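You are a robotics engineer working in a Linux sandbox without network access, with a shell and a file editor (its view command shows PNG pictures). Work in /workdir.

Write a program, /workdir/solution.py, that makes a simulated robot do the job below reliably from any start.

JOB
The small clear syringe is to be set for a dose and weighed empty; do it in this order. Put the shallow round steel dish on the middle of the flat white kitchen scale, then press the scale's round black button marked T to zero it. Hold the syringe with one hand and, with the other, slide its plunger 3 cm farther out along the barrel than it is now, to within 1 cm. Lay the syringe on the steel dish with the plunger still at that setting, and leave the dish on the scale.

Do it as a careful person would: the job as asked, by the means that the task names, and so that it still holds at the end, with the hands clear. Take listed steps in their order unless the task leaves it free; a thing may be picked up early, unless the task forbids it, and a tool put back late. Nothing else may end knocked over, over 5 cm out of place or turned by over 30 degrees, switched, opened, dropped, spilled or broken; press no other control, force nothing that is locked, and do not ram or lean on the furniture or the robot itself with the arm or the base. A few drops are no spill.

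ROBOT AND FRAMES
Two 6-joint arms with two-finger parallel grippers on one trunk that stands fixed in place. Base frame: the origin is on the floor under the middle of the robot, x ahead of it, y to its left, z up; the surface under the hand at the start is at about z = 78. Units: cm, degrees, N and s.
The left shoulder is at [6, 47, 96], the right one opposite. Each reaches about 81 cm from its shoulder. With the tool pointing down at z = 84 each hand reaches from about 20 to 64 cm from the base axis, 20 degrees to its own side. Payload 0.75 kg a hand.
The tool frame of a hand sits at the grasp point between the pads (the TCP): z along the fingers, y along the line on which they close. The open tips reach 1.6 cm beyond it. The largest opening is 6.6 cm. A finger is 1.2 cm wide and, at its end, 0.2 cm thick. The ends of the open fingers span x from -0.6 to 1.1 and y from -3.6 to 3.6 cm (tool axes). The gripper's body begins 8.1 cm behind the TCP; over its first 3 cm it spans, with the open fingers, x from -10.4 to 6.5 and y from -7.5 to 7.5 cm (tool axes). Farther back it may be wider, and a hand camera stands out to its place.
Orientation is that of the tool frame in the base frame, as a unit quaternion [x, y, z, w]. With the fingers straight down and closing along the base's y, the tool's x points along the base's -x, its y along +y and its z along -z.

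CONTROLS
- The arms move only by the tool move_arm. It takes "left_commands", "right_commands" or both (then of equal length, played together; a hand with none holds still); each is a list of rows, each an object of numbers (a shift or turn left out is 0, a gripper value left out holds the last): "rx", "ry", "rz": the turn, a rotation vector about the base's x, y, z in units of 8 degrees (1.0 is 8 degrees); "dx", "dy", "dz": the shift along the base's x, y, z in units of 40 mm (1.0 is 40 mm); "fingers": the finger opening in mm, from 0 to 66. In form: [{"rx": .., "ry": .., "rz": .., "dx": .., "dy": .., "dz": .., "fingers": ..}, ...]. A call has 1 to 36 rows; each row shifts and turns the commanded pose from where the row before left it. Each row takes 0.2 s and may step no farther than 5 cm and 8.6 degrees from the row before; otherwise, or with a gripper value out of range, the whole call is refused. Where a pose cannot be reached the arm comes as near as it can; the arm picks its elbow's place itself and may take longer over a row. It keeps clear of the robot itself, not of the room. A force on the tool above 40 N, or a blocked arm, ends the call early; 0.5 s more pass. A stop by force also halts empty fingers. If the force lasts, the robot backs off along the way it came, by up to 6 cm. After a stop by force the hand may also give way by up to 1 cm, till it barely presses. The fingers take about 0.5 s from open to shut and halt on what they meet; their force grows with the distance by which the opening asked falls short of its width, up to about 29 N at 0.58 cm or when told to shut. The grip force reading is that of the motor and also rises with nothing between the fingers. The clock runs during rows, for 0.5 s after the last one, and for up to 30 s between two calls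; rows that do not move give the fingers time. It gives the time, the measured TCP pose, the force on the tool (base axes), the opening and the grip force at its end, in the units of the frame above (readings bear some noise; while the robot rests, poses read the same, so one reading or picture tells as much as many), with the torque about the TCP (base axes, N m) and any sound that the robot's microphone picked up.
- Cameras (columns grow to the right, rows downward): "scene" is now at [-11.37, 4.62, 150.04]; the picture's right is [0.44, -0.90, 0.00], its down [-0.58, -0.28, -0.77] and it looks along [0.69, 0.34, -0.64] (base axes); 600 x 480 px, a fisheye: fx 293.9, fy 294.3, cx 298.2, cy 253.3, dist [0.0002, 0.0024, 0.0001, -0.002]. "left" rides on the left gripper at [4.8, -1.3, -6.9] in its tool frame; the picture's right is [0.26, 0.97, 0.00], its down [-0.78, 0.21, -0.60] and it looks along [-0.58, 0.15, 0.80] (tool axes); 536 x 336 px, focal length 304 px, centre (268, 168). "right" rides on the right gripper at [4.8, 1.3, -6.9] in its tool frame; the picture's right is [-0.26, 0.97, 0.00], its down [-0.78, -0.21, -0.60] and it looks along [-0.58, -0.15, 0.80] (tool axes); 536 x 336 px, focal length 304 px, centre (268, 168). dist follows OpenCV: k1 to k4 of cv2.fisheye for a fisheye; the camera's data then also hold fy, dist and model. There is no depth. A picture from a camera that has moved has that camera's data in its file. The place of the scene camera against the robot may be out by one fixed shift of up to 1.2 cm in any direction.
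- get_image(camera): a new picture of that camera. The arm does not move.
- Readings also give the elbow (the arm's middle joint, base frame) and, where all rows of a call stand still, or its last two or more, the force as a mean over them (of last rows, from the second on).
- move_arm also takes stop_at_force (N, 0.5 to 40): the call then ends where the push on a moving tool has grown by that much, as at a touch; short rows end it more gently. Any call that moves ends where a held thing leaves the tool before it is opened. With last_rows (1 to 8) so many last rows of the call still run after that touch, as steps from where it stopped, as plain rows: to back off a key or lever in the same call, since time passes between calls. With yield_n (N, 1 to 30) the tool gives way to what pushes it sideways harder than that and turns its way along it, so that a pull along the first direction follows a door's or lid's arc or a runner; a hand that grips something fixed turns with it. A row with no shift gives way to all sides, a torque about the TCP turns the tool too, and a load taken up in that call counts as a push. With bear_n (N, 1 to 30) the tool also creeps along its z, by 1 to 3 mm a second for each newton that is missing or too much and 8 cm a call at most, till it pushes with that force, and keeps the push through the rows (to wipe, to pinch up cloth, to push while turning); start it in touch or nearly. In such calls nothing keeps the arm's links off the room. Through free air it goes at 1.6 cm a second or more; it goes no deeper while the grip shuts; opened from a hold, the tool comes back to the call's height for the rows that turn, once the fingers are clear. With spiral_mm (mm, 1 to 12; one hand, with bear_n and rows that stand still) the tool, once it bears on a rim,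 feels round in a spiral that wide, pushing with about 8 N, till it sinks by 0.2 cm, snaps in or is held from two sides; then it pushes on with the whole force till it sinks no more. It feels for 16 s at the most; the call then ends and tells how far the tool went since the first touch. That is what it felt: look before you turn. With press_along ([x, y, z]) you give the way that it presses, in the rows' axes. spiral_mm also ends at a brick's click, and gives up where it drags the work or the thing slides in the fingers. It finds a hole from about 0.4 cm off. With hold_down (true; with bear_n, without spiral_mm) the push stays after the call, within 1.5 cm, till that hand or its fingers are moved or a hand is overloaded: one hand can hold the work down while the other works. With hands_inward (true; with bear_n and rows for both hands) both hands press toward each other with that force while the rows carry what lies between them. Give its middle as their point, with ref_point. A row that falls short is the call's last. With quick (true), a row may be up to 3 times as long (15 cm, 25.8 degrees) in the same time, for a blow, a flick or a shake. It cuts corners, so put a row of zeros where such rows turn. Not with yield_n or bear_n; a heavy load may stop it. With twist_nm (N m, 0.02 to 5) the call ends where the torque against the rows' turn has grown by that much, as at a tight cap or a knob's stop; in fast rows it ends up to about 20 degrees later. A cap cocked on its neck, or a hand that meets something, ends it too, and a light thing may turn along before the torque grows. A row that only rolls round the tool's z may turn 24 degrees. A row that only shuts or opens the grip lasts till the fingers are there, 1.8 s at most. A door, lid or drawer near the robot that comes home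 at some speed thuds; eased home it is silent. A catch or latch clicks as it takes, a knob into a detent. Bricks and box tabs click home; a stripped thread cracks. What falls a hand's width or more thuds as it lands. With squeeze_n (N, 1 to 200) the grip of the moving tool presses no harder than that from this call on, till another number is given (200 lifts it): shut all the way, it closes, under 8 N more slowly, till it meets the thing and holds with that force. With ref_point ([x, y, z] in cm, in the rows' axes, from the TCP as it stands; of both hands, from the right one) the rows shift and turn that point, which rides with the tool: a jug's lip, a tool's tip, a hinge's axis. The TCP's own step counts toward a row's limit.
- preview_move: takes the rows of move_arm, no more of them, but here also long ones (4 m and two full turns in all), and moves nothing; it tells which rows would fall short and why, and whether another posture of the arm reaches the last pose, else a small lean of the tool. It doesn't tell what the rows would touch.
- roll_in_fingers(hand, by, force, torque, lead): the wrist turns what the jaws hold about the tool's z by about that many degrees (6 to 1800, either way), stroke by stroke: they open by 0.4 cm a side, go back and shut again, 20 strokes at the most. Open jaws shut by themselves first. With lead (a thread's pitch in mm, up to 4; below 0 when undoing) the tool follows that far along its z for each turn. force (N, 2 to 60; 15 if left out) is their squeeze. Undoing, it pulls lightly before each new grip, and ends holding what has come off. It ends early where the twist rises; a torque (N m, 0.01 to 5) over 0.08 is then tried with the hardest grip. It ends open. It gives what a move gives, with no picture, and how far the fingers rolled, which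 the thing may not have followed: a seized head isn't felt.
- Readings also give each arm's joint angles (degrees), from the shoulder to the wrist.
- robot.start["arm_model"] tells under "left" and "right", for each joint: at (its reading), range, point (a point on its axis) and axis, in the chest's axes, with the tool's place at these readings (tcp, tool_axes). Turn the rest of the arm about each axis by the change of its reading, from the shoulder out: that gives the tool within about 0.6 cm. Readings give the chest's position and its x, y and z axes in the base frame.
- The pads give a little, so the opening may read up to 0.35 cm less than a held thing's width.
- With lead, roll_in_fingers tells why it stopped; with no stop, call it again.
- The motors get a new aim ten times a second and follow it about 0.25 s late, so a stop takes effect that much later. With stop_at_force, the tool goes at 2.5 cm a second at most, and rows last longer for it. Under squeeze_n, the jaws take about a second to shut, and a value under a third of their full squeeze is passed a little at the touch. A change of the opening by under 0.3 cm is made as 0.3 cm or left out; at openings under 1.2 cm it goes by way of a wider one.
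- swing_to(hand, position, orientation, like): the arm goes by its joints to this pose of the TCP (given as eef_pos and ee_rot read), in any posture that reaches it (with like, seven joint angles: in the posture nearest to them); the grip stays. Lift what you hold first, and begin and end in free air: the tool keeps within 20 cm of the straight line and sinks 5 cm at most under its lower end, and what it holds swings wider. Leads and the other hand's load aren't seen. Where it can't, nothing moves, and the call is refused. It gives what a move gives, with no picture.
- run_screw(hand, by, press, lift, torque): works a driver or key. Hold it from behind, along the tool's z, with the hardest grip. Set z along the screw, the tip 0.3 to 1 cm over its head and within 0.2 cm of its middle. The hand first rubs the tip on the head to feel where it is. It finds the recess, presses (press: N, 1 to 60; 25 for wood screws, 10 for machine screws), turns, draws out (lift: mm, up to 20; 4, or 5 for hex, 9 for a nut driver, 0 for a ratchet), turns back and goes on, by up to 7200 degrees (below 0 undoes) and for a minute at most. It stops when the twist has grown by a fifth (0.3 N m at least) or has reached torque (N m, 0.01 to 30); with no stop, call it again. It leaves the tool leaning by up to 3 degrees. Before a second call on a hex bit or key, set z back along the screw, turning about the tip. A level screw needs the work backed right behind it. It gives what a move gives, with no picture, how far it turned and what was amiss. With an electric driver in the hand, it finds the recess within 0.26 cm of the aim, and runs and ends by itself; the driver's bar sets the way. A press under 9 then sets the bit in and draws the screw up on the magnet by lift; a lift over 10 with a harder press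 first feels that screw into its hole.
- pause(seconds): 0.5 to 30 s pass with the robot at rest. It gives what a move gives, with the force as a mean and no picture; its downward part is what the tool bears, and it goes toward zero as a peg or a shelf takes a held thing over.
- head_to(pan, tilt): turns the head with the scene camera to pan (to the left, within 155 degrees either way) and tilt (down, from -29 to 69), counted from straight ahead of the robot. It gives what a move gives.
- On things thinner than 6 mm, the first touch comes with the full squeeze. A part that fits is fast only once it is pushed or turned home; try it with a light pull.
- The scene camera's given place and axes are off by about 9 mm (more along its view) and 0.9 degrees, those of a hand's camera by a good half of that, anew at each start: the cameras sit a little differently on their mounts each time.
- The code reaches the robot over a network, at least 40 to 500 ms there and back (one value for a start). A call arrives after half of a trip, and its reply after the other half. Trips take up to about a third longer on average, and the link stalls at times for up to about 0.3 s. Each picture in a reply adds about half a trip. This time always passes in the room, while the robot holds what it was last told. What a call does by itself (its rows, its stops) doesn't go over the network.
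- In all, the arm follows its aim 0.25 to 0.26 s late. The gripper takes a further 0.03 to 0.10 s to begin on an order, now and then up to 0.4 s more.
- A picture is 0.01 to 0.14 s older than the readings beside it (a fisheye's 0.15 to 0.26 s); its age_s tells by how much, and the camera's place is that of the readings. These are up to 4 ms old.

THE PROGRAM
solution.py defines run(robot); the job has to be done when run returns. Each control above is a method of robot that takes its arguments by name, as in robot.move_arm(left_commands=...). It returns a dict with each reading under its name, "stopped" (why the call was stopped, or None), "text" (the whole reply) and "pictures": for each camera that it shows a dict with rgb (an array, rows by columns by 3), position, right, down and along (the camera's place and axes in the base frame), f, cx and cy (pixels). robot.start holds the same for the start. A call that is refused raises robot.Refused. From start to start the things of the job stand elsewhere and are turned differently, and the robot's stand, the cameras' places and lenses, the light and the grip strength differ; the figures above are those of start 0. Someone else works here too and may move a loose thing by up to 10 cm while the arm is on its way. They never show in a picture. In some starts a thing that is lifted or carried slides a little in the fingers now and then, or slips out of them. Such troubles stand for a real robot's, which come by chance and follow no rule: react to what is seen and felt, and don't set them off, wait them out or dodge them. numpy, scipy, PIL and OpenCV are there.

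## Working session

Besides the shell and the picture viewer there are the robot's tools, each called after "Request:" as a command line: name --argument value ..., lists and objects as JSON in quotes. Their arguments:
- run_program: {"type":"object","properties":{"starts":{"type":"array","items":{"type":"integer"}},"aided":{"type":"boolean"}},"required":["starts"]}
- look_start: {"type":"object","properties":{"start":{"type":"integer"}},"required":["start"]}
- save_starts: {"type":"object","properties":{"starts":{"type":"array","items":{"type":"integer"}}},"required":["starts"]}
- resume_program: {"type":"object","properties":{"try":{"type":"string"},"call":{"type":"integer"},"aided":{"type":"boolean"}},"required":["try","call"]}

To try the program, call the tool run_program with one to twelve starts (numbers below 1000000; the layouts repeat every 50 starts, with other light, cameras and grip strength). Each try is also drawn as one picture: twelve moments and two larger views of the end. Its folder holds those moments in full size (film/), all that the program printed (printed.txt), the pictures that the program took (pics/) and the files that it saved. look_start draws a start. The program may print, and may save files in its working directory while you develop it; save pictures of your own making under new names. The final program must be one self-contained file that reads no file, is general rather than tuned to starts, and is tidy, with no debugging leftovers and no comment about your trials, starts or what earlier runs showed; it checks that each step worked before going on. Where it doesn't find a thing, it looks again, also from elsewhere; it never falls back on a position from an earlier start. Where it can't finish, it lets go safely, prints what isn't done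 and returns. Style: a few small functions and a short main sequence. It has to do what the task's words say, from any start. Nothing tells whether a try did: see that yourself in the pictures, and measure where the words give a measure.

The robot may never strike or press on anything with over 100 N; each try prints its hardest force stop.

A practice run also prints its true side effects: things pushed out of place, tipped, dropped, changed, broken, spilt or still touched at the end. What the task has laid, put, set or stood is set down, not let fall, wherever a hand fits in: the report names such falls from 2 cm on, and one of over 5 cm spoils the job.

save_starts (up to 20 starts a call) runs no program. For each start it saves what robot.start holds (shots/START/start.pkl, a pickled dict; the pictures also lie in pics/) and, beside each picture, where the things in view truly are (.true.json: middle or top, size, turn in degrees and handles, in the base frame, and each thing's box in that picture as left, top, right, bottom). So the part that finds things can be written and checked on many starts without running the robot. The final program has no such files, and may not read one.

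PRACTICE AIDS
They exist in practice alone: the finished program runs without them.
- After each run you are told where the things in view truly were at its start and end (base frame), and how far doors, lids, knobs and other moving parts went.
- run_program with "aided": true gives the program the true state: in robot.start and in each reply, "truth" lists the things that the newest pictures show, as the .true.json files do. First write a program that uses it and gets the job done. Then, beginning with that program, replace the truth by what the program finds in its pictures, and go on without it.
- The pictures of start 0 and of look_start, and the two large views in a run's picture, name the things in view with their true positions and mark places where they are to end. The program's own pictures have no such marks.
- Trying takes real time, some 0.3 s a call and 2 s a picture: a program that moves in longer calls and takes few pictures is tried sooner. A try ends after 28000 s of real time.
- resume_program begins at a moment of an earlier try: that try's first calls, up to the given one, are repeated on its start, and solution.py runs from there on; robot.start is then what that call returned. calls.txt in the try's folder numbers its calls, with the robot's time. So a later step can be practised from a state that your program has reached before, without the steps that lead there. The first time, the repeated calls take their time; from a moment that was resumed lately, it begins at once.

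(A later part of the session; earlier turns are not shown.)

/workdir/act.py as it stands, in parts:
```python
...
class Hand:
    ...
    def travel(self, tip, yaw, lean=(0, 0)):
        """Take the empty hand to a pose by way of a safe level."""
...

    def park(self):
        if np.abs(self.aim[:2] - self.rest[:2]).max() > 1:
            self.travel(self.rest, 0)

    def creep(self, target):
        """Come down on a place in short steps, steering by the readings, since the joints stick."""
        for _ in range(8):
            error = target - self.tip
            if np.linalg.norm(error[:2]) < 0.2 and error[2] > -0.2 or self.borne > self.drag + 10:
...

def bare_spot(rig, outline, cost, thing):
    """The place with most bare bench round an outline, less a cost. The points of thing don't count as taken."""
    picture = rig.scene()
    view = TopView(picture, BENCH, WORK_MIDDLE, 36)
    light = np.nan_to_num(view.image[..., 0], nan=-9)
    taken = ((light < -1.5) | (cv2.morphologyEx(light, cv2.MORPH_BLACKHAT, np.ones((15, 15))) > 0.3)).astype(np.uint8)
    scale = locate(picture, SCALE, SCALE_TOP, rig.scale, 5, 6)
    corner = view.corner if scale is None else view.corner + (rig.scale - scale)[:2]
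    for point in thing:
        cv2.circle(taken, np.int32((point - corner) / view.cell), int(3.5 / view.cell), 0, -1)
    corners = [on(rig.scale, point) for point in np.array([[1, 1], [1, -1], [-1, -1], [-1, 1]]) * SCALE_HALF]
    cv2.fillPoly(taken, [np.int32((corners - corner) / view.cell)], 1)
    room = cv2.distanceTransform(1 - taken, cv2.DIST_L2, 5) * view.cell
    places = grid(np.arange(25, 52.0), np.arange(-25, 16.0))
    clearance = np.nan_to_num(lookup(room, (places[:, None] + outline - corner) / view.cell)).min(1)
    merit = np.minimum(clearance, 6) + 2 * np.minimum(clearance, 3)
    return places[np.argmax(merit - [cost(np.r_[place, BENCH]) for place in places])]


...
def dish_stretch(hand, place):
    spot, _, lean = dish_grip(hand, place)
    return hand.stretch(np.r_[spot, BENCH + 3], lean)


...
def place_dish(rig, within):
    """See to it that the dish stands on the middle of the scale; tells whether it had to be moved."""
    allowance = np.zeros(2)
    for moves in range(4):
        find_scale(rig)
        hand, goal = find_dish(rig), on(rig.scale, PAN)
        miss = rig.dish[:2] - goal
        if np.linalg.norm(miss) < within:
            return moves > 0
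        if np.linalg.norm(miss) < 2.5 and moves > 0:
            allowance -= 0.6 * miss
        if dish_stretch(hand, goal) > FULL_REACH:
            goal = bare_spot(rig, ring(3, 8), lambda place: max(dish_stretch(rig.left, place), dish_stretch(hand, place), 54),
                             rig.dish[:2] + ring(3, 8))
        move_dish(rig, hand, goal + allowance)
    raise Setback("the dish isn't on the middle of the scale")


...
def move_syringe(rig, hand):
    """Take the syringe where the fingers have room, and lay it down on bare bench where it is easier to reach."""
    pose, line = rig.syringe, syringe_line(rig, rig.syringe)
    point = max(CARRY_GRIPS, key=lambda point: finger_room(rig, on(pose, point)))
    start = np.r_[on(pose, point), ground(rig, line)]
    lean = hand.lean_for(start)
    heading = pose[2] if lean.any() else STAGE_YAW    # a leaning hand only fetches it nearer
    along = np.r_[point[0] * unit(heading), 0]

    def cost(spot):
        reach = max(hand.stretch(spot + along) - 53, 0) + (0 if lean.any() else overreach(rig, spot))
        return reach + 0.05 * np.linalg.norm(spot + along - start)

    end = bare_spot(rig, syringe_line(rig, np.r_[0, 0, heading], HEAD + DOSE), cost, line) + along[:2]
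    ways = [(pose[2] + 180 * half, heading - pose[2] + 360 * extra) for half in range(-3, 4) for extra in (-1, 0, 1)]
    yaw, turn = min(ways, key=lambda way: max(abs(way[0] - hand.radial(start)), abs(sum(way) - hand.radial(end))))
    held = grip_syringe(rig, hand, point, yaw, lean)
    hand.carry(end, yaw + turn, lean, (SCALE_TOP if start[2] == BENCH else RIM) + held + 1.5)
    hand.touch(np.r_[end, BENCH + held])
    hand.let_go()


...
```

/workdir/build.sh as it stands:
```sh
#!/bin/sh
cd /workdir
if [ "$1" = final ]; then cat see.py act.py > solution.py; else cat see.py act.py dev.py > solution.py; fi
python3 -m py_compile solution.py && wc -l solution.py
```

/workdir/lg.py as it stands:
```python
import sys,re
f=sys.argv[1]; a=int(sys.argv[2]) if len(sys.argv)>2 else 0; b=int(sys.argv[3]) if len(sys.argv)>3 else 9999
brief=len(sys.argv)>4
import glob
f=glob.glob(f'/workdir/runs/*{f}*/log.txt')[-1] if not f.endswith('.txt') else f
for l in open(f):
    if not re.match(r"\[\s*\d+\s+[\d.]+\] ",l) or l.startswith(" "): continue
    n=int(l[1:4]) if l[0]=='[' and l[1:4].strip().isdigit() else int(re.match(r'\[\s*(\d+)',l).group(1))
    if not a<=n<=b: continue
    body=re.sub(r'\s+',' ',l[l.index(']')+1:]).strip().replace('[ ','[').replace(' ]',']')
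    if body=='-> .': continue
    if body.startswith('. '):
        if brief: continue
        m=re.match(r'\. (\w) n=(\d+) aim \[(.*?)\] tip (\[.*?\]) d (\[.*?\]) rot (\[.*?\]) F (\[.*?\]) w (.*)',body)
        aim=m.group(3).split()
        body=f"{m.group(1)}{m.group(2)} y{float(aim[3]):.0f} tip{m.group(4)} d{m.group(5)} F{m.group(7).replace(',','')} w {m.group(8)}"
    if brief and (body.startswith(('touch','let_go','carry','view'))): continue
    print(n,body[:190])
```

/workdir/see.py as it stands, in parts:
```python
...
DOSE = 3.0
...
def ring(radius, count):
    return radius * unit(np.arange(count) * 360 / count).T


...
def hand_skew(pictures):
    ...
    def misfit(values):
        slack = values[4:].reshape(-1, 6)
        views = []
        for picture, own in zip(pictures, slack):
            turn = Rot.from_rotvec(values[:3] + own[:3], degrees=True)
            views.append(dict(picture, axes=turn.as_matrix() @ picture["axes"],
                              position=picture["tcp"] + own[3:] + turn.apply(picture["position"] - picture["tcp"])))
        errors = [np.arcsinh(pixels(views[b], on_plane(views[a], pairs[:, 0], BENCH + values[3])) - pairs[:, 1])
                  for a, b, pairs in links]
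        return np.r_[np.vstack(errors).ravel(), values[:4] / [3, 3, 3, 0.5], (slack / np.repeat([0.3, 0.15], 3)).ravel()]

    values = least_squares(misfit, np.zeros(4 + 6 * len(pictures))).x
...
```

```bash
cd /workdir; python3 - <<'E'
a=open('act.py').read()
a=a.replace('''    def park(self):
        if np.abs(self.aim[:2] - self.rest[:2]).max() > 1:
            self.travel(self.rest, 0)
''','''    def park(self):
        """Go to the resting place, and take out whatever the command has drifted from the readings."""
        if np.abs(self.aim[:2] - self.rest[:2]).max() > 1:
            self.travel(self.rest, 0)
            lag = self.tip - self.aim[:3]
            drift = lag - np.clip(lag, -0.6, 0.6)
            self.sent, self.aim[:3] = (self.sent[0] + drift, self.sent[1]), self.aim[:3] + drift
''')
a=a.replace('''            goal = bare_spot(rig, ring(3, 8), lambda place: max(dish_stretch(rig.left, place), dish_stretch(hand, place), 54),
                             rig.dish[:2] + ring(3, 8))
''','''            goal = bare_spot(rig, ring(3, 8), rig.dish[:2] + ring(3, 8),
                             lambda place: max(dish_stretch(rig.left, place), dish_stretch(hand, place), 54))
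''')
a=a.replace("def bare_spot(rig, outline, cost, thing):","def bare_spot(rig, outline, thing, cost):")
a=a.replace("HEAD + DOSE), cost, line)","HEAD + DOSE), line, cost)")
open('act.py','w').write(a)
s=open('see.py').read()
s=s.replace('''        return np.r_[np.vstack(errors).ravel(), values[:4] / [3, 3, 3, 0.5], (slack / np.repeat([0.3, 0.15], 3)).ravel()]
''','''        doubts = np.r_[values[:4] / [3, 3, 3, 0.5], (slack / np.repeat([0.3, 0.15], 3)).ravel()]
        return np.r_[np.vstack(errors).ravel(), doubts]
''')
open('see.py','w').write(s)
E
awk 'length>120{print FILENAME": "FNR": "length}' see.py act.py; ./build.sh final; python3 -m pyflakes solution.py 2>&1 | head; for n in $(grep -oE '\b[A-Z][A-Z_]{2,}\b' solution.py | sort -u); do c=$(grep -cw $n solution.py); [ $c -lt 2 ] && echo unused $n; done; ./build.sh
```

```text
946 solution.py
python3.13: No module named pyflakes
unused INTER_LINEAR
unused RANSAC
1039 solution.py
```

Request:
run_program --starts '[151,153,157,158,159,160,161,163,164,167]' --aided true

```text
start 151: the program ran to its end; ended at 442 s after 290 calls; force stops 0; side effects: none; picture: runs/025_start151/film.png
truly, at the start (base frame, cm): screw dish middle [34.6, 1.8, 79.2], turned -91.0 degrees; kitchen scale pan top [50.0, 10.2, 79.8], turned 180.0 degrees; kitchen scale tare button middle [44.5, 20.6, 79.9], slid to -0.0 (shut 0.0, open 0.2); syringe middle [48.1, -8.7, 78.8], turned -76.0 degrees; syringe plunger middle [48.9, -12.0, 78.9], slid to 1.0 (shut 0.0, open 5.4); kitchen scale middle [50.0, 12.0, 78.9], turned 180.0 degrees; espresso cup middle [68.0, 5.0, 80.8], turned -160.0 degrees; striped mug middle [63.6, -40.9, 82.5], turned -149.0 degrees; casing screw middle [65.7, 28.7, 78.2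], turned -20.0 degrees; torch switch middle [71.3, -11.5, 81.6], slid to -0.0 (shut 0.0, open 0.6); blue screwdriver middle [73.7, -25.6, 78.7], turned -172.0 degrees; pocket torch middle [72.2, -11.2, 79.7], turned 20.0 degrees; casing screw middle [68.6, 26.9, 78.2], turned -125.0 degrees
truly, at the end (base frame, cm): screw dish middle [49.4, 10.0, 81.0], turned -77.0 degrees; kitchen scale pan top [50.0, 10.2, 79.8], turned 180.0 degrees; kitchen scale tare button middle [44.5, 20.6, 79.9], slid to -0.0 (shut 0.0, open 0.2); syringe middle [49.0, 11.5, 82.9], turned -84.0 degrees; syringe plunger middle [49.7, 5.1, 82.6], slid to 3.97 (shut 0.0, open 5.4); cup size dial middle [61.8, -52.5, 105.6], turned to 0.0 degrees (shut 0.0, open 120.0); kitchen scale middle [50.0, 12.0, 78.9], turned 180.0 degrees; drip grid middle [51.0, -59.9, 81.3], turned 180.0 degrees; striped mug middle [63.6, -40.9, 82.5], turned -149.0 degrees; casing screw middle [65.7, 28.7, 78.2], turned -20.0 degrees; hex key middle [60.5, 56.5, 78.2], turned -65.0 degrees; pliers middle [65.2, 39.2, 78.8], turned 158.0 degrees
truly, parts that move: kitchen scale tare button slides from 0 (shut) to 2 (open) mm: -0 at the start, -0 to 2 on the way, -0 at the end; syringe plunger slides from 0 (shut) to 54 (open) mm: 10 at the start, 10 to 39.7 on the way, 39.7 at the end; torch switch slides from 0 (shut) to 6 (open) mm: -0 at the start, -0 to -0 on the way, -0 at the end; coffee spout slides from 0 (shut) to 12 (open) mm: 0 at the start, 0 to 0 on the way, 0 at the end; cup size dial turns from 0 (shut) to 120 (open) degrees: 0 at the start, 0 to 0 on the way, 0 at the end
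Done.
calls 290 pics 44 time 441.6

start 153: the program ran to its end; ended at 322 s after 251 calls; force stops 0; side effects: none; picture: runs/025_start153/film.png
truly, at the start (base frame, cm): screw dish middle [30.4, -11.8, 79.2], turned -21.0 degrees; kitchen scale pan top [40.0, 10.2, 79.8], turned 180.0 degrees; kitchen scale tare button middle [34.5, 20.6, 79.9], slid to -0.0 (shut 0.0, open 0.2); syringe middle [43.7, -15.1, 78.8], turned 6.0 degrees; syringe plunger middle [47.1, -14.8, 78.9], slid to 1.0 (shut 0.0, open 5.4); kitchen scale middle [40.0, 12.0, 78.9], turned 180.0 degrees; torch switch middle [61.3, -11.5, 81.6], slid to -0.0 (shut 0.0, open 0.6); pocket torch middle [62.2, -11.1, 79.7], turned 20.0 degrees; espresso cup middle [58.0, 5.0, 80.8], turned -160.0 degrees; blue screwdriver middle [63.7, -25.6, 78.7], turned -172.0 degrees; striped mug middle [53.6, -40.9, 82.5], turned -149.0 degrees; flat brush middle [60.8, -32.7, 78.4], turned -170.0 degrees
truly, at the end (base frame, cm): screw dish middle [39.1, 10.0, 81.0], turned -2.0 degrees; kitchen scale pan top [40.0, 10.2, 79.8], turned 180.0 degrees; kitchen scale tare button middle [34.5, 20.6, 79.9], slid to -0.0 (shut 0.0, open 0.2); syringe middle [38.8, 11.6, 82.9], turned -87.0 degrees; syringe plunger middle [39.1, 5.2, 82.6], slid to 3.99 (shut 0.0, open 5.4); striped mug middle [53.6, -40.9, 82.5], turned -149.0 degrees; kitchen scale middle [40.0, 12.0, 78.9], turned 180.0 degrees; drip grid middle [41.0, -59.9, 81.3], turned 180.0 degrees; casing screw middle [55.7, 28.7, 78.2], turned -20.0 degrees; pliers middle [55.2, 39.2, 78.8], turned 158.0 degrees; hex key middle [50.5, 56.5, 78.2], turned -65.0 degrees; casing screw middle [58.6, 26.9, 78.2], turned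 -125.0 degrees; drip tray middle [50.2, -61.2, 80.5], slid to 11.5 (shut 0.0, open 23.0); flat brush middle [60.8, -32.7, 78.4], turned -170.0 degrees; blue screwdriver middle [63.7, -25.6, 78.7], turned -172.0 degrees; flat screwdriver middle [58.0, 49.5, 79.5], turned -163.0 degrees
truly, parts that move: kitchen scale tare button slides from 0 (shut) to 2 (open) mm: -0 at the start, -0 to 2 on the way, -0 at the end; syringe plunger slides from 0 (shut) to 54 (open) mm: 10 at the start, 10 to 39.9 on the way, 39.9 at the end; torch switch slides from 0 (shut) to 6 (open) mm: -0 at the start, -0 to -0 on the way, -0 at the end; coffee spout slides from 0 (shut) to 12 (open) mm: 0 at the start, 0 to 0 on the way, 0 at the end; drip tray slides from 0 (shut) to 230 (open) mm: 115 at the start, 115 to 115 on the way, 115 at the end
Done.
calls 251 pics 41 time 322.0

start 157: the program ran to its end; ended at 344 s after 249 calls; force stops 0; side effects: none; picture: runs/025_start157/film.png
truly, at the start (base frame, cm): screw dish middle [25.5, -11.3, 79.2], turned -91.0 degrees; kitchen scale pan top [40.0, 10.2, 79.8], turned 180.0 degrees; kitchen scale tare button middle [34.5, 20.6, 79.9], slid to -0.0 (shut 0.0, open 0.2); syringe middle [38.9, -12.6, 78.8], turned -115.0 degrees; syringe plunger middle [37.4, -15.7, 78.9], slid to 1.0 (shut 0.0, open 5.4); kitchen scale middle [40.0, 12.0, 78.9], turned 180.0 degrees; striped mug middle [53.6, -40.9, 82.5], turned -149.0 degrees; cup size dial middle [51.8, -52.5, 105.6], turned to 0.0 degrees (shut 0.0, open 120.0); flat brush middle [60.8, -32.7, 78.4], turned -170.0 degrees; blue screwdriver middle [63.7, -25.6, 78.7], turned -172.0 degrees; espresso cup middle [58.0, 5.0, 80.8], turned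 -160.0 degrees; grey screwdriver middle [74.9, -23.0, 79.1], turned -178.0 degrees; pocket torch middle [62.2, -11.1, 79.7], turned 20.0 degrees; drip grid middle [41.0, -59.9, 81.3], turned 180.0 degrees; casing screw middle [55.7, 28.7, 78.2], turned -20.0 degrees; old outlet valve middle [74.6, -38.4, 79.8], turned 180.0 degrees
truly, at the end (base frame, cm): screw dish middle [39.6, 10.3, 81.0], turned -59.0 degrees; kitchen scale pan top [40.0, 10.2, 79.8], turned 180.0 degrees; kitchen scale tare button middle [34.5, 20.6, 79.9], slid to -0.0 (shut 0.0, open 0.2); syringe middle [39.5, 12.1, 82.9], turned -87.0 degrees; syringe plunger middle [39.8, 5.3, 82.6], slid to 4.32 (shut 0.0, open 5.4); striped mug middle [53.6, -40.9, 82.5], turned -149.0 degrees; kitchen scale middle [40.0, 12.0, 78.9], turned 180.0 degrees; drip grid middle [41.0, -59.9, 81.3], turned 180.0 degrees; casing screw middle [55.7, 28.7, 78.2], turned -20.0 degrees; pliers middle [55.2, 39.2, 78.8], turned 158.0 degrees; hex key middle [50.5, 56.5, 78.2], turned -65.0 degrees; casing screw middle [58.6, 26.9, 78.2], turned -125.0 degrees; drip tray middle [50.2, -61.2, 80.5], slid to 11.5 (shut 0.0, open 23.0); flat brush middle [60.8, -32.7, 78.4], turned -170.0 degrees; flat screwdriver middle [58.0, 49.5, 79.5], turned -163.0 degrees; casing screw middle [62.1, 29.2, 78.2], turned -80.0 degrees
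truly, parts that move: kitchen scale tare button slides from 0 (shut) to 2 (open) mm: -0 at the start, -0 to 2 on the way, -0 at the end; syringe plunger slides from 0 (shut) to 54 (open) mm: 10 at the start, 10 to 43.2 on the way, 43.2 at the end; cup size dial turns from 0 (shut) to 120 (open) degrees: 0 at the start, 0 to 0 on the way, 0 at the end; torch switch slides from 0 (shut) to 6 (open) mm: -0 at the start, -0 to -0 on the way, -0 at the end; drip tray slides from 0 (shut) to 230 (open) mm: 115 at the start, 115 to 115 on the way, 115 at the end; aroma dial turns from 0 (shut) to 120 (open) degrees: 0 at the start, 0 to 0 on the way, 0 at the end
Done.
calls 249 pics 42 time 344.3

start 158: the program ran to its end; ended at 323 s after 254 calls; force stops 0; side effects: none; picture: runs/025_start158/film.png
truly, at the start (base frame, cm): screw dish middle [39.8, -6.1, 79.2], turned -9.0 degrees; kitchen scale pan top [45.0, 10.2, 79.8], turned 180.0 degrees; kitchen scale tare button middle [39.5, 20.6, 79.9], slid to -0.0 (shut 0.0, open 0.2); syringe middle [43.0, -18.6, 78.8], turned 136.0 degrees; syringe plunger middle [40.6, -16.2, 78.9], slid to 1.0 (shut 0.0, open 5.4); kitchen scale middle [45.0, 12.0, 78.9], turned 180.0 degrees; torch switch middle [66.3, -11.5, 81.6], slid to -0.0 (shut 0.0, open 0.6); pocket torch middle [67.2, -11.1, 79.7], turned 20.0 degrees; espresso cup middle [63.0, 5.0, 80.8], turned -160.0 degrees; striped mug middle [58.6, -40.9, 82.5], turned -149.0 degrees
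truly, at the end (base frame, cm): screw dish middle [44.3, 10.0, 81.0], turned -2.0 degrees; kitchen scale pan top [45.0, 10.2, 79.8], turned 180.0 degrees; kitchen scale tare button middle [39.5, 20.6, 79.9], slid to -0.0 (shut 0.0, open 0.2); syringe middle [43.9, 11.7, 82.9], turned -86.0 degrees; syringe plunger middle [44.4, 5.4, 82.6], slid to 3.98 (shut 0.0, open 5.4); cup size dial middle [56.8, -52.5, 105.6], turned to 0.0 degrees (shut 0.0, open 120.0); kitchen scale middle [45.0, 12.0, 78.9], turned 180.0 degrees; drip grid middle [46.0, -59.9, 81.3], turned 180.0 degrees; striped mug middle [58.6, -40.9, 82.5], turned -149.0 degrees; casing screw middle [60.7, 28.7, 78.2], turned -20.0 degrees; pliers middle [60.2, 39.2, 78.8], turned 158.0 degrees; casing screw middle [63.6, 26.9, 78.2], turned -125.0 degrees; drip tray middle [55.2, -61.3, 80.5], slid to 11.5 (shut 0.0, open 23.0); flat screwdriver middle [63.0, 49.5, 79.5], turned -163.0 degrees; flat brush middle [65.8, -32.7, 78.4], turned -170.0 degrees; blue screwdriver middle [68.7, -25.6, 78.7], turned -172.0 degrees
truly, parts that move: kitchen scale tare button slides from 0 (shut) to 2 (open) mm: -0 at the start, -0 to 2 on the way, -0 at the end; syringe plunger slides from 0 (shut) to 54 (open) mm: 10 at the start, 10 to 39.8 on the way, 39.8 at the end; torch switch slides from 0 (shut) to 6 (open) mm: -0 at the start, -0 to -0 on the way, -0 at the end; drip tray slides from 0 (shut) to 230 (open) mm: 115 at the start, 115 to 115 on the way, 115 at the end; aroma dial turns from 0 (shut) to 120 (open) degrees: 0 at the start, 0 to 0 on the way, 0 at the end; cup size dial turns from 0 (shut) to 120 (open) degrees: 0 at the start, 0 to 0 on the way, 0 at the end
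Done.
calls 254 pics 44 time 322.6

start 159: the program ran to its end; ended at 351 s after 267 calls; force stops 0; side effects: none; picture: runs/025_start159/film.png
truly, at the start (base frame, cm): screw dish middle [28.8, -0.1, 79.2], turned -17.0 degrees; kitchen scale pan top [45.0, 10.2, 79.8], turned 180.0 degrees; kitchen scale tare button middle [39.5, 20.6, 79.9], slid to -0.0 (shut 0.0, open 0.2); syringe middle [44.6, -13.8, 78.8], turned 131.0 degrees; syringe plunger middle [42.4, -11.2, 78.9], slid to 1.0 (shut 0.0, open 5.4); kitchen scale middle [45.0, 12.0, 78.9], turned 180.0 degrees; torch switch middle [66.3, -11.5, 81.6], slid to -0.0 (shut 0.0, open 0.6); casing screw middle [60.7, 28.7, 78.2], turned -20.0 degrees; pocket torch middle [67.2, -11.1, 79.7], turned 20.0 degrees; espresso cup middle [63.0, 5.0, 80.8], turned -160.0 degrees; casing screw middle [63.6, 26.9, 78.2], turned -125.0 degrees; blue screwdriver middle [68.7, -25.6, 78.7], turned -172.0 degrees; striped mug middle [58.6, -40.9, 82.5], turned -149.0 degrees
truly, at the end (base frame, cm): screw dish middle [45.7, 11.3, 81.0], turned 11.0 degrees; kitchen scale pan top [45.0, 10.2, 79.8], turned 180.0 degrees; kitchen scale tare button middle [39.5, 20.6, 79.9], slid to -0.0 (shut 0.0, open 0.2); syringe middle [45.3, 13.3, 82.9], turned -81.0 degrees; syringe plunger middle [46.3, 7.0, 82.7], slid to 3.99 (shut 0.0, open 5.4); cup size dial middle [56.8, -52.5, 105.6], turned to 0.0 degrees (shut 0.0, open 120.0); kitchen scale middle [45.0, 12.0, 78.9], turned 180.0 degrees; drip grid middle [46.0, -59.9, 81.3], turned 180.0 degrees; striped mug middle [58.6, -40.9, 82.5], turned -149.0 degrees; casing screw middle [60.7, 28.7, 78.2], turned -20.0 degrees; pliers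 middle [60.2, 39.2, 78.8], turned 158.0 degrees; hex key middle [55.5, 56.5, 78.2], turned -65.0 degrees; casing screw middle [63.6, 26.9, 78.2], turned -125.0 degrees; drip tray middle [55.2, -61.3, 80.5], slid to 11.5 (shut 0.0, open 23.0); flat screwdriver middle [63.0, 49.5, 79.5], turned -163.0 degrees; flat brush middle [65.8, -32.7, 78.4], turned -170.0 degrees
truly, parts that move: kitchen scale tare button slides from 0 (shut) to 2 (open) mm: -0 at the start, -0 to 2 on the way, -0 at the end; syringe plunger slides from 0 (shut) to 54 (open) mm: 10 at the start, 9.2 to 39.9 on the way, 39.9 at the end; torch switch slides from 0 (shut) to 6 (open) mm: -0 at the start, -0 to -0 on the way, -0 at the end; coffee spout slides from 0 (shut) to 12 (open) mm: 0 at the start, 0 to 0 on the way, 0 at the end; rinse key slides from 0 (shut) to 2 (open) mm: -0 at the start, -0 to -0 on the way, -0 at the end; drip tray slides from 0 (shut) to 230 (open) mm: 115 at the start, 115 to 115 on the way, 115 at the end; aroma dial turns from 0 (shut) to 120 (open) degrees: 0 at the start, 0 to 0 on the way, 0 at the end; cup size dial turns from 0 (shut) to 120 (open) degrees: 0 at the start, 0 to 0 on the way, 0 at the end
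Setback: a thing is no longer where it was seen
Done.
calls 267 pics 46 time 351.2

start 160: the program ran to its end; ended at 340 s after 262 calls; force stops 0; side effects: none; picture: runs/025_start160/film.png
truly, at the start (base frame, cm): screw dish middle [30.4, -15.0, 79.2], turned -93.0 degrees; kitchen scale pan top [45.0, 5.2, 79.8], turned 180.0 degrees; kitchen scale tare button middle [39.5, 15.6, 79.9], slid to -0.0 (shut 0.0, open 0.2); syringe middle [51.7, -20.6, 78.8], turned 109.0 degrees; syringe plunger middle [50.5, -17.4, 78.9], slid to 1.0 (shut 0.0, open 5.4); kitchen scale middle [45.0, 7.0, 78.9], turned 180.0 degrees; striped mug middle [58.6, -45.9, 82.5], turned -149.0 degrees; casing screw middle [60.7, 23.7, 78.2], turned -20.0 degrees; espresso cup middle [63.0, 0.0, 80.8], turned -160.0 degrees; torch switch middle [66.3, -16.4, 81.6], slid to -0.0 (shut 0.0, open 0.6); cup size dial middle [56.8, -57.4, 105.6], turned to 0.0 degrees (shut 0.0, open 120.0); blue screwdriver middle [68.8, -30.6, 78.7], turned -172.0 degrees; casing screw middle [63.6, 21.9, 78.2], turned -125.0 degrees; pocket torch middle [67.2, -16.1, 79.7], turned 20.0 degrees; flat brush middle [65.9, -37.6, 78.4], turned -170.0 degrees; pliers middle [60.2, 34.2, 78.8], turned 158.0 degrees
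truly, at the end (base frame, cm): screw dish middle [45.3, 6.0, 81.0], turned -70.0 degrees; kitchen scale pan top [45.0, 5.2, 79.8], turned -180.0 degrees; kitchen scale tare button middle [39.5, 15.6, 79.9], slid to -0.0 (shut 0.0, open 0.2); syringe middle [44.9, 7.9, 82.9], turned -88.0 degrees; syringe plunger middle [45.1, 1.6, 82.7], slid to 3.97 (shut 0.0, open 5.4); cup size dial middle [56.8, -57.4, 105.6], turned to 0.0 degrees (shut 0.0, open 120.0); striped mug middle [58.6, -45.9, 82.5], turned -149.0 degrees; drip grid middle [46.0, -64.9, 81.3], turned -180.0 degrees; kitchen scale middle [45.0, 7.0, 78.9], turned -180.0 degrees; pliers middle [60.2, 34.2, 78.8], turned 158.0 degrees; casing screw middle [60.7, 23.7, 78.2], turned -20.0 degrees; flat screwdriver middle [63.0, 44.5, 79.5], turned -163.0 degrees; blue screwdriver middle [68.8, -30.6, 78.7], turned -172.0 degrees; flat brush middle [65.9, -37.6, 78.4], turned -170.0 degrees; casing screw middle [63.6, 21.9, 78.2], turned -125.0 degrees; drip tray middle [55.3, -66.2, 80.5], slid to 11.5 (shut 0.0, open 23.0)
truly, parts that move: kitchen scale tare button slides from 0 (shut) to 2 (open) mm: -0 at the start, -0 to 2 on the way, -0 at the end; syringe plunger slides from 0 (shut) to 54 (open) mm: 10 at the start, 0.1 to 39.7 on the way, 39.7 at the end; torch switch slides from 0 (shut) to 6 (open) mm: -0 at the start, -0 to -0 on the way, -0 at the end; cup size dial turns from 0 (shut) to 120 (open) degrees: 0 at the start, 0 to 0 on the way, 0 at the end; coffee spout slides from 0 (shut) to 12 (open) mm: 0 at the start, 0 to 0 on the way, 0 at the end; drip tray slides from 0 (shut) to 230 (open) mm: 115 at the start, 115 to 115 on the way, 115 at the end
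Done.
calls 262 pics 42 time 340.4

start 161: the program ran to its end; ended at 332 s after 262 calls; force stops 0; side effects: none; picture: runs/025_start161/film.png
truly, at the start (base frame, cm): screw dish middle [27.4, -6.5, 79.2], turned 89.0 degrees; kitchen scale pan top [40.0, 10.2, 79.8], turned 180.0 degrees; kitchen scale tare button middle [34.5, 20.6, 79.9], slid to -0.0 (shut 0.0, open 0.2); syringe middle [48.5, -11.8, 78.8], turned 145.0 degrees; syringe plunger middle [45.7, -9.9, 78.9], slid to 1.0 (shut 0.0, open 5.4); kitchen scale middle [40.0, 12.0, 78.9], turned 180.0 degrees; espresso cup middle [58.0, 5.0, 80.8], turned -160.0 degrees; casing screw middle [58.6, 26.9, 78.2], turned -125.0 degrees; espresso cup middle [66.0, 10.0, 80.8], turned -90.0 degrees; torch switch middle [61.3, -11.5, 81.6], slid to -0.0 (shut 0.0, open 0.6); casing screw middle [62.1, 29.2, 78.2], turned -80.0 degrees; pocket torch middle [62.2, -11.1, 79.7], turned 20.0 degrees; casing screw middle [64.3, 27.7, 78.2], turned -160.0 degrees; worn piston seal middle [68.0, 21.0, 78.2], turned 180.0 degrees; pliers middle [55.2, 39.2, 78.8], turned 158.0 degrees; lid middle [75.0, 0.0, 93.3], turned -100.0 degrees
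truly, at the end (base frame, cm): screw dish middle [40.0, 10.7, 81.0], turned 111.0 degrees; kitchen scale pan top [40.0, 10.2, 79.8], turned 180.0 degrees; kitchen scale tare button middle [34.5, 20.6, 79.9], slid to -0.0 (shut 0.0, open 0.2); syringe middle [39.7, 12.5, 82.9], turned -87.0 degrees; syringe plunger middle [40.0, 6.2, 82.7], slid to 3.84 (shut 0.0, open 5.4); cup size dial middle [51.8, -52.5, 105.6], turned to 0.0 degrees (shut 0.0, open 120.0); striped mug middle [53.6, -40.9, 82.5], turned -149.0 degrees; coffee spout middle [49.2, -60.6, 92.6], slid to 0.0 (shut 0.0, open 1.2); drip grid middle [41.0, -59.9, 81.3], turned 180.0 degrees; kitchen scale middle [40.0, 12.0, 78.9], turned 180.0 degrees; casing screw middle [55.7, 28.7, 78.2], turned -20.0 degrees; pliers middle [55.2, 39.2, 78.8], turned 158.0 degrees; hex key middle [50.5, 56.5, 78.2], turned -65.0 degrees; casing screw middle [58.6, 26.9, 78.2], turned -125.0 degrees; drip tray middle [50.2, -61.2, 80.5], slid to 11.5 (shut 0.0, open 23.0); flat brush middle [60.8, -32.7, 78.4], turned -170.0 degrees
truly, parts that move: kitchen scale tare button slides from 0 (shut) to 2 (open) mm: -0 at the start, -0 to 2 on the way, -0 at the end; syringe plunger slides from 0 (shut) to 54 (open) mm: 10 at the start, 9.3 to 38.4 on the way, 38.4 at the end; torch switch slides from 0 (shut) to 6 (open) mm: -0 at the start, -0 to -0 on the way, -0 at the end; coffee spout slides from 0 (shut) to 12 (open) mm: 0 at the start, 0 to 0 on the way, 0 at the end; drip tray slides from 0 (shut) to 230 (open) mm: 115 at the start, 115 to 115 on the way, 115 at the end; cup size dial turns from 0 (shut) to 120 (open) degrees: 0 at the start, 0 to 0 on the way, 0 at the end
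Done.
calls 262 pics 41 time 331.8

start 163: the program ran to its end; ended at 342 s after 263 calls; force stops 0; side effects: none; picture: runs/025_start163/film.png
truly, at the start (base frame, cm): screw dish middle [39.6, -10.9, 79.2], turned 83.0 degrees; kitchen scale pan top [50.0, 10.2, 79.8], turned 180.0 degrees; kitchen scale tare button middle [44.5, 20.6, 79.9], slid to -0.0 (shut 0.0, open 0.2); syringe middle [52.9, -16.6, 78.8], turned 128.0 degrees; syringe plunger middle [50.9, -13.9, 78.9], slid to 1.0 (shut 0.0, open 5.4); kitchen scale middle [50.0, 12.0, 78.9], turned 180.0 degrees; casing screw middle [65.7, 28.7, 78.2], turned -20.0 degrees; espresso cup middle [68.0, 5.0, 80.8], turned -160.0 degrees; casing screw middle [68.6, 26.9, 78.2], turned -125.0 degrees; striped mug middle [63.6, -40.9, 82.5], turned -149.0 degrees; pliers middle [65.2, 39.2, 78.8], turned 158.0 degrees; casing screw middle [72.1, 29.2, 78.2], turned -80.0 degrees; torch switch middle [71.3, -11.5, 81.6], slid to -0.0 (shut 0.0, open 0.6); blue screwdriver middle [73.7, -25.6, 78.7], turned -172.0 degrees; espresso cup middle [76.0, 10.0, 80.8], turned -90.0 degrees; casing screw middle [74.3, 27.7, 78.2], turned -160.0 degrees
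truly, at the end (base frame, cm): screw dish middle [49.8, 10.9, 81.0], turned 103.0 degrees; kitchen scale pan top [50.0, 10.2, 79.8], turned 180.0 degrees; kitchen scale tare button middle [44.5, 20.6, 79.9], slid to -0.0 (shut 0.0, open 0.2); syringe middle [48.6, 13.0, 82.9], turned -88.0 degrees; syringe plunger middle [48.9, 6.5, 82.7], slid to 4.08 (shut 0.0, open 5.4); kitchen scale middle [50.0, 12.0, 78.9], turned 180.0 degrees; cup size dial middle [61.8, -52.5, 105.6], turned to 0.0 degrees (shut 0.0, open 120.0); drip grid middle [51.0, -59.9, 81.3], turned 180.0 degrees; striped mug middle [63.6, -40.9, 82.5], turned -149.0 degrees; casing screw middle [65.7, 28.7, 78.2], turned -20.0 degrees; hex key middle [60.5, 56.5, 78.2], turned -65.0 degrees; pliers middle [65.2, 39.2, 78.8], turned 158.0 degrees
truly, parts that move: kitchen scale tare button slides from 0 (shut) to 2 (open) mm: -0 at the start, -0 to 2 on the way, -0 at the end; syringe plunger slides from 0 (shut) to 54 (open) mm: 10 at the start, 10 to 40.8 on the way, 40.8 at the end; torch switch slides from 0 (shut) to 6 (open) mm: -0 at the start, -0 to -0 on the way, -0 at the end; coffee spout slides from 0 (shut) to 12 (open) mm: 0 at the start, 0 to 0 on the way, 0 at the end; cup size dial turns from 0 (shut) to 120 (open) degrees: 0 at the start, 0 to 0 on the way, 0 at the end
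Done.
calls 263 pics 42 time 341.9

start 164: the program ran to its end; ended at 416 s after 299 calls; force stops 0; side effects: none; picture: runs/025_start164/film.png
truly, at the start (base frame, cm): screw dish middle [34.7, -13.0, 79.2], turned -63.0 degrees; kitchen scale pan top [45.0, 5.2, 79.8], turned 180.0 degrees; kitchen scale tare button middle [39.5, 15.6, 79.9], slid to -0.0 (shut 0.0, open 0.2); syringe middle [49.8, -15.2, 78.8], turned -63.0 degrees; syringe plunger middle [51.3, -18.3, 78.9], slid to 1.0 (shut 0.0, open 5.4); kitchen scale middle [45.0, 7.0, 78.9], turned 180.0 degrees; espresso cup middle [63.0, 0.0, 80.8], turned -160.0 degrees; striped mug middle [58.6, -45.9, 82.5], turned -149.0 degrees; casing screw middle [63.6, 21.9, 78.2], turned -125.0 degrees; torch switch middle [66.3, -16.5, 81.6], slid to -0.0 (shut 0.0, open 0.6); espresso cup middle [71.0, 5.0, 80.8], turned -90.0 degrees; blue screwdriver middle [68.7, -30.6, 78.7], turned -172.0 degrees; pocket torch middle [67.2, -16.1, 79.7], turned 20.0 degrees; flat brush middle [65.8, -37.7, 78.4], turned -170.0 degrees
truly, at the end (base frame, cm): screw dish middle [45.9, 5.5, 81.0], turned -62.0 degrees; kitchen scale pan top [45.0, 5.2, 79.8], turned 180.0 degrees; kitchen scale tare button middle [39.5, 15.6, 79.9], slid to -0.0 (shut 0.0, open 0.2); syringe middle [44.6, 7.4, 82.9], turned -89.0 degrees; syringe plunger middle [44.8, 1.1, 82.7], slid to 3.88 (shut 0.0, open 5.4); cup size dial middle [56.8, -57.5, 105.6], turned to 0.0 degrees (shut 0.0, open 120.0); striped mug middle [58.6, -45.9, 82.5], turned -149.0 degrees; kitchen scale middle [45.0, 7.0, 78.9], turned 180.0 degrees; pliers middle [60.2, 34.2, 78.8], turned 158.0 degrees; drip grid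 middle [45.9, -64.9, 81.3], turned 180.0 degrees; casing screw middle [60.7, 23.7, 78.2], turned -20.0 degrees; flat screwdriver middle [63.0, 44.5, 79.5], turned -163.0 degrees; casing screw middle [63.6, 21.9, 78.2], turned -125.0 degrees; blue screwdriver middle [68.7, -30.6, 78.7], turned -172.0 degrees; flat brush middle [65.8, -37.7, 78.4], turned -170.0 degrees; casing screw middle [67.1, 24.2, 78.2], turned -80.0 degrees
truly, parts that move: kitchen scale tare button slides from 0 (shut) to 2 (open) mm: -0 at the start, -0 to 2 on the way, -0 at the end; syringe plunger slides from 0 (shut) to 54 (open) mm: 10 at the start, 10 to 38.8 on the way, 38.8 at the end; torch switch slides from 0 (shut) to 6 (open) mm: -0 at the start, -0 to -0 on the way, -0 at the end; coffee spout slides from 0 (shut) to 12 (open) mm: 0 at the start, 0 to 0 on the way, 0 at the end; cup size dial turns from 0 (shut) to 120 (open) degrees: 0 at the start, 0 to 0 on the way, 0 at the end
Setback: a thing is no longer where it was seen
Setback: the left hand didn't get to its place
Done.
calls 299 pics 48 time 416.4

start 167: the program ran to its end; ended at 498 s after 329 calls; force stops 0; side effects: none; picture: runs/025_start167/film.png
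truly, at the start (base frame, cm): screw dish middle [38.5, -5.8, 79.2], turned 1.0 degrees; kitchen scale pan top [45.0, 10.2, 79.8], turned 180.0 degrees; kitchen scale tare button middle [39.5, 20.6, 79.9], slid to -0.0 (shut 0.0, open 0.2); syringe middle [50.6, -19.7, 78.8], turned -107.0 degrees; syringe plunger middle [49.6, -23.0, 78.9], slid to 1.0 (shut 0.0, open 5.4); kitchen scale middle [45.0, 12.0, 78.9], turned 180.0 degrees; espresso cup middle [63.0, 5.0, 80.8], turned -160.0 degrees; striped mug middle [58.6, -40.9, 82.5], turned -149.0 degrees; torch switch middle [66.3, -11.5, 81.6], slid to -0.0 (shut 0.0, open 0.6); blue screwdriver middle [68.7, -25.6, 78.7], turned -172.0 degrees; pocket torch middle [67.2, -11.1, 79.7], turned 20.0 degrees; espresso cup middle [71.0, 10.0, 80.8], turned -90.0 degrees; flat brush middle [65.8, -32.7, 78.4], turned -170.0 degrees; casing screw middle [63.6, 26.9, 78.2], turned -125.0 degrees
truly, at the end (base frame, cm): screw dish middle [45.2, 12.1, 81.0], turned 22.0 degrees; kitchen scale pan top [45.0, 10.3, 79.8], turned 180.0 degrees; kitchen scale tare button middle [39.6, 20.7, 79.9], slid to -0.0 (shut 0.0, open 0.2); syringe middle [44.6, 13.8, 82.9], turned -83.0 degrees; syringe plunger middle [45.4, 7.3, 82.6], slid to 4.08 (shut 0.0, open 5.4); cup size dial middle [56.8, -52.5, 105.6], turned to 0.0 degrees (shut 0.0, open 120.0); kitchen scale middle [45.0, 12.1, 78.9], turned 180.0 degrees; drip grid middle [46.0, -59.9, 81.3], turned 180.0 degrees; striped mug middle [58.6, -40.9, 82.5], turned -149.0 degrees; casing screw middle [60.7, 28.7, 78.2], turned -20.0 degrees; pliers middle [60.2, 39.2, 78.8], turned 158.0 degrees; hex key middle [55.5, 56.5, 78.2], turned -65.0 degrees; casing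 screw middle [63.6, 26.9, 78.2], turned -125.0 degrees; drip tray middle [55.2, -61.3, 80.5], slid to 11.5 (shut 0.0, open 23.0); aroma dial middle [56.7, -68.5, 105.3], turned to 0.0 degrees (shut 0.0, open 120.0); flat brush middle [65.8, -32.7, 78.4], turned -170.0 degrees
truly, parts that move: kitchen scale tare button slides from 0 (shut) to 2 (open) mm: -0 at the start, -0 to 2 on the way, -0 at the end; syringe plunger slides from 0 (shut) to 54 (open) mm: 10 at the start, 10 to 40.8 on the way, 40.8 at the end; torch switch slides from 0 (shut) to 6 (open) mm: -0 at the start, -0 to -0 on the way, -0 at the end; coffee spout slides from 0 (shut) to 12 (open) mm: 0 at the start, 0 to 0 on the way, 0 at the end; drip tray slides from 0 (shut) to 230 (open) mm: 115 at the start, 115 to 115 on the way, 115 at the end; aroma dial turns from 0 (shut) to 120 (open) degrees: 0 at the start, 0 to 0 on the way, 0 at the end; cup size dial turns from 0 (shut) to 120 (open) degrees: 0 at the start, 0 to 0 on the way, 0 at the end
Done.
calls 329 pics 51 time 497.9
```

```bash
cd /workdir; python3 lg.py 025_start160 85 190 b | grep -vE "truth (screw|kitchen)|locate|matches" | cut -c1-150 | awk '!s[$0]++' | head -60
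```

```text
85 -> 79.94
87 place_dish . 2.20
87 find_scale .
90 find_dish .
92 -> left
92 -> False
92 shows_zero .
96 -> True
96 set_dose .
96 stage_syringe .
96 find_syringe .
104 measure . right 78.85
106 plunger_setting . [52.2 -21.46 -250.24] 78.85
106 -> 1.00
108 plunger_setting . [52.42 -21.45 -248.25] 78.85
108 -> 1.05
108 truth syringe [51.7, -20.6, 78.8] 109.0
108 truth syringe plunger [50.5, -17.4, 78.9] None
108 -> right
108 move_syringe . right
108 bare_spot . . . cost
112 -> [31. -5.]
112 grip_syringe . right (1.50, 0) -68.25 [0. 0.]
115 confirm right [52.42 -21.45 -248.25] syringe_signs 78.85
116 -> [52.18 -21.37 -247.54]
116 truth syringe [51.7, -20.6, 78.8] 109.0
116 truth syringe plunger [50.5, -17.4, 78.9] None
116 grip right [52.18 -21.37 -247.54] [51.6 -19.98] 78.00 (0.35, 2.10)
128 -> 78.07
129 -> 0.02
143 -> 78.39
146 find_syringe .
149 -> right
149 truth syringe [31.4, -8.2, 78.8] -91.0
149 truth syringe plunger [31.3, -10.6, 78.8] None
149 measure . right 78.85
151 plunger_setting . [30.71 -4.55 -89.73] 78.85
151 -> -0.00
153 plunger_setting . [30.71 -4.26 -90.21] 78.85
153 -> -0.10
153 truth syringe [31.4, -8.2, 78.8] -91.0
153 truth syringe plunger [31.3, -10.6, 78.8] None
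153 slide_plunger . 4.08
154 grip_syringe . left (-0.30, 0) 89.79 [-0.08 -22.]
157 confirm left [30.71 -4.26 -90.21] syringe_signs 78.85
158 -> [31.27 -5.52 -90.45]
158 truth syringe [31.4, -8.2, 78.8] -91.0
158 truth syringe plunger [31.3, -10.6, 78.8] None
158 grip left [31.27 -5.52 -90.45] [31.27 -5.44] 78.00 (0.35, 2.10)
170 -> 78.16
171 -> 0.20
171 grip_syringe . right (8.65, 0) -90.21 [0.11 30.]
174 confirm right [31.27 -5.52 -90.45] syringe_signs 78.85
175 -> [30.84 -5.68 -91.22]
175 truth syringe [30.8, -8.2, 78.8] -90.0
175 truth syringe plunger [30.8, -10.6, 78.9] None
175 grip right [30.84 -5.68 -91.22] [30.66 -14.01] 78.00 (0.35, 2.10)
186 -> 77.91
187 -> 0.36
```

```bash
cd /workdir; python3 lg.py 025_start167 20 400 b | grep -E "truth screw|dish|scale_signs z=79.80 r=1|SETB|TEXT" | cut -c1-150 | awk '!s[$0]++' | head -50; python3 lg.py 025_start164 0 400 | grep -B16 -m1 "get to its" | cut -c1-150
```

```text
22 locate scale_signs z=79.80 r=1 [([45.37, 12.12, 91.04], 0.91, 0.9, 0.0)] 0.0s
22 find_dish .
26 matches dish_signs z=80.35 [([38.08, -6.67, 0.0], 0.86, 1.0), ([27.14, -27.36, 0.0], 0.38, 1.0), ([40.54, 4.42, 0.0], 0.34, 1.0), ([40.77, 16.86, 0
28 locate dish_signs z=80.35 r=8 [([38.58, -6.17, 0.0], 0.7, 1.0, 0.0), ([38.59, -3.76, 0.0], 0.47, 0.85, 1.0)] 1.3s
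28 locate dish_signs z=80.35 r=1 [([38.58, -6.16, 0.0], 0.71, 1.0, 0.0)] 0.4s
28 truth screw dish [38.5, -5.8, 79.2] 1.0
28 move_dish . left [45.39 10.52]
31 confirm left [38.58 -6.16 0.] dish_signs 80.35
32 locate dish_signs z=80.35 r=2 [([38.36, -6.33, 0.0], 0.74, 0.39, -0.5), ([36.49, -7.11, 0.0], 0.7, 0.34, 1.0)] 1.0s
32 truth screw dish [38.5, -5.8, 79.2] 1.0
64 locate scale_signs z=79.80 r=1 [([45.34, 12.09, 90.5], 0.93, 0.9, 0.0)] 0.0s
64 find_dish .
66 locate dish_signs z=82.15 r=8 [([45.67, 11.71, 0.0], 0.74, 0.98, 0.0), ([43.58, 12.75, 0.0], 0.44, 0.96, 1.0)] 1.2s
66 locate dish_signs z=82.15 r=1 [([45.62, 11.71, 0.0], 0.73, 0.99, 0.0)] 0.4s
66 truth screw dish [45.6, 11.8, 81.0] 24.0
70 truth screw dish [43.9, 15.8, 81.0] 24.0
84 place_dish . 2.20
87 locate scale_signs z=79.80 r=1 [([45.4, 12.1, 90.88], 0.93, 0.9, 0.0)] 0.0s
87 find_dish .
89 locate dish_signs z=82.15 r=8 [([44.11, 15.68, 0.0], 0.69, 0.79, 0.0), ([47.65, 9.09, 0.0], 0.38, 1.0, 1.0)] 1.2s
91 locate dish_signs z=82.15 r=8 [([44.01, 15.87, 0.0], 0.69, 1.0, 0.0), ([41.4, 16.33, 0.0], 0.49, 0.92, 1.0)] 1.2s
91 locate dish_signs z=82.15 r=1 [([44.01, 15.87, 0.0], 0.69, 1.0, 0.0)] 0.4s
91 truth screw dish [43.9, 15.8, 81.0] 24.0
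91 move_dish . left [45.42 10.5]
94 confirm left [44.01 15.87 0.] dish_signs 82.15
95 locate dish_signs z=82.15 r=2 [([43.33, 14.93, 0.0], 0.73, 0.38, 0.0), ([45.03, 16.1, 0.0], 0.57, 0.38, 0.5)] 0.7s
95 truth screw dish [43.9, 15.8, 81.0] 24.0
129 locate scale_signs z=79.80 r=1 [([45.21, 12.32, 89.7], 0.89, 0.89, 0.0)] 0.0s
129 find_dish .
131 locate dish_signs z=82.15 r=8 [([45.53, 11.95, 0.0], 0.74, 1.0, 0.0), ([43.31, 11.9, 0.0], 0.4, 0.97, 1.0)] 1.3s
131 locate dish_signs z=82.15 r=1 [([45.53, 11.95, 0.0], 0.74, 1.0, 0.0)] 0.4s
131 truth screw dish [45.5, 11.9, 81.0] 23.0
135 truth screw dish [45.5, 11.9, 81.0] 23.0
150 place_dish . 2.20
153 locate scale_signs z=79.80 r=1 [([45.28, 12.31, 90.3], 0.88, 0.9, 0.0)] 0.0s
153 find_dish .
155 locate dish_signs z=82.15 r=8 [([45.72, 11.8, 0.0], 0.74, 1.0, -0.5), ([43.13, 12.3, 0.0], 0.41, 1.0, 1.0)] 1.2s
155 locate dish_signs z=82.15 r=1 [([45.72, 11.8, 0.0], 0.74, 1.0, -0.5)] 0.4s
155 truth screw dish [45.5, 11.9, 81.0] 23.0
177 truth screw dish [45.5, 11.9, 81.0] 23.0
219 truth screw dish [45.5, 11.9, 81.0] 23.0
237 truth screw dish [45.5, 11.9, 81.0] 23.0
268 place_dish . 2.20
271 locate scale_signs z=79.80 r=1 [([45.49, 12.1, 89.53], 0.95, 0.91, 0.0)] 0.0s
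271 find_dish .
273 locate dish_signs z=82.15 r=8 [([45.56, 11.91, 0.0], 0.72, 1.0, 0.5), ([43.75, 12.92, 0.0], 0.42, 1.0, 1.0)] 1.5s
273 locate dish_signs z=82.15 r=1 [([45.56, 11.91, 0.0], 0.72, 1.0, 0.5)] 0.5s
273 truth screw dish [45.5, 11.9, 81.0] 23.0
277 truth screw dish [45.5, 11.9, 81.0] 23.0
292 confirm left [45.56 11.91 0.] dish_signs 82.15
45 locate dish_signs z=80.35 r=2 [([35.67, -19.89, 0.0], 0.77, 0.34, -1.0), ([33.36, -19.6, 0.0], 0.6, 0.32, 1.0)] 0.9s
45 -> [35.67 -19.89 0.]
45 truth screw dish [34.4, -21.8, 79.2] -64.0
45 truth syringe [49.8, -15.2, 78.8] -63.0
45 truth syringe plunger [51.3, -18.3, 78.9] None
45 truth kitchen scale tare button [39.5, 15.6, 79.9] None
45 grip left [35.67 -19.89 0.] [33.96 -16.05] 78.00 (0.12, 0.80)
45 touch left [33.96 -16.05 78.68]
46 l2 y24 tip[32.93 -13.47 82.34] d[-0.04 0.38 0.04] F[-12.2 29.5 -0.7] w 3.2 0.1
47 l2 y24 tip[32.95 -13.52 81.4] d[0.03 0.44 0.3] F[-3.6 7.9 4.4] w 3.2 0.0
48 l2 y24 tip[32.94 -13.52 79.88] d[0.06 0.59 -0.02] F[-6.3 16.5 3.0] w 3.2 0.1
49 l1 y24 tip[32.94 -13.56 79.77] d[0.16 0.52 -0.13] F[4.9 -11.1 4.9] w 3.2 0.0
50 l1 y24 tip[32.82 -13.59 79.72] d[0.06 0.59 -0.18] F[1.5 -3.0 2.3] w 3.2 0.1
51 l1 y24 tip[32.81 -13.59 79.7] d[0.04 0.48 -0.2] F[3.5 -6.6 3.6] w 3.2 0.1
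52 l1 y24 tip[32.81 -13.59 79.67] d[-0.03 0.47 -0.23] F[4.4 -11.2 2.9] w 3.2 0.0
53 l1 y24 tip[32.81 -13.61 79.64] d[-0.09 0.43 -0.26] F[-1.8 3.8 3.0] w 3.2 0.1
53 SETBACK the left hand didn't get to its placeTraceback (most recent call last):
  File "/workdir/lg.py", line 18, in <module>
    print(n,body[:190])
    ~~~~~^^^^^^^^^^^^^^
BrokenPipeError: [Errno 32] Broken pipe
```

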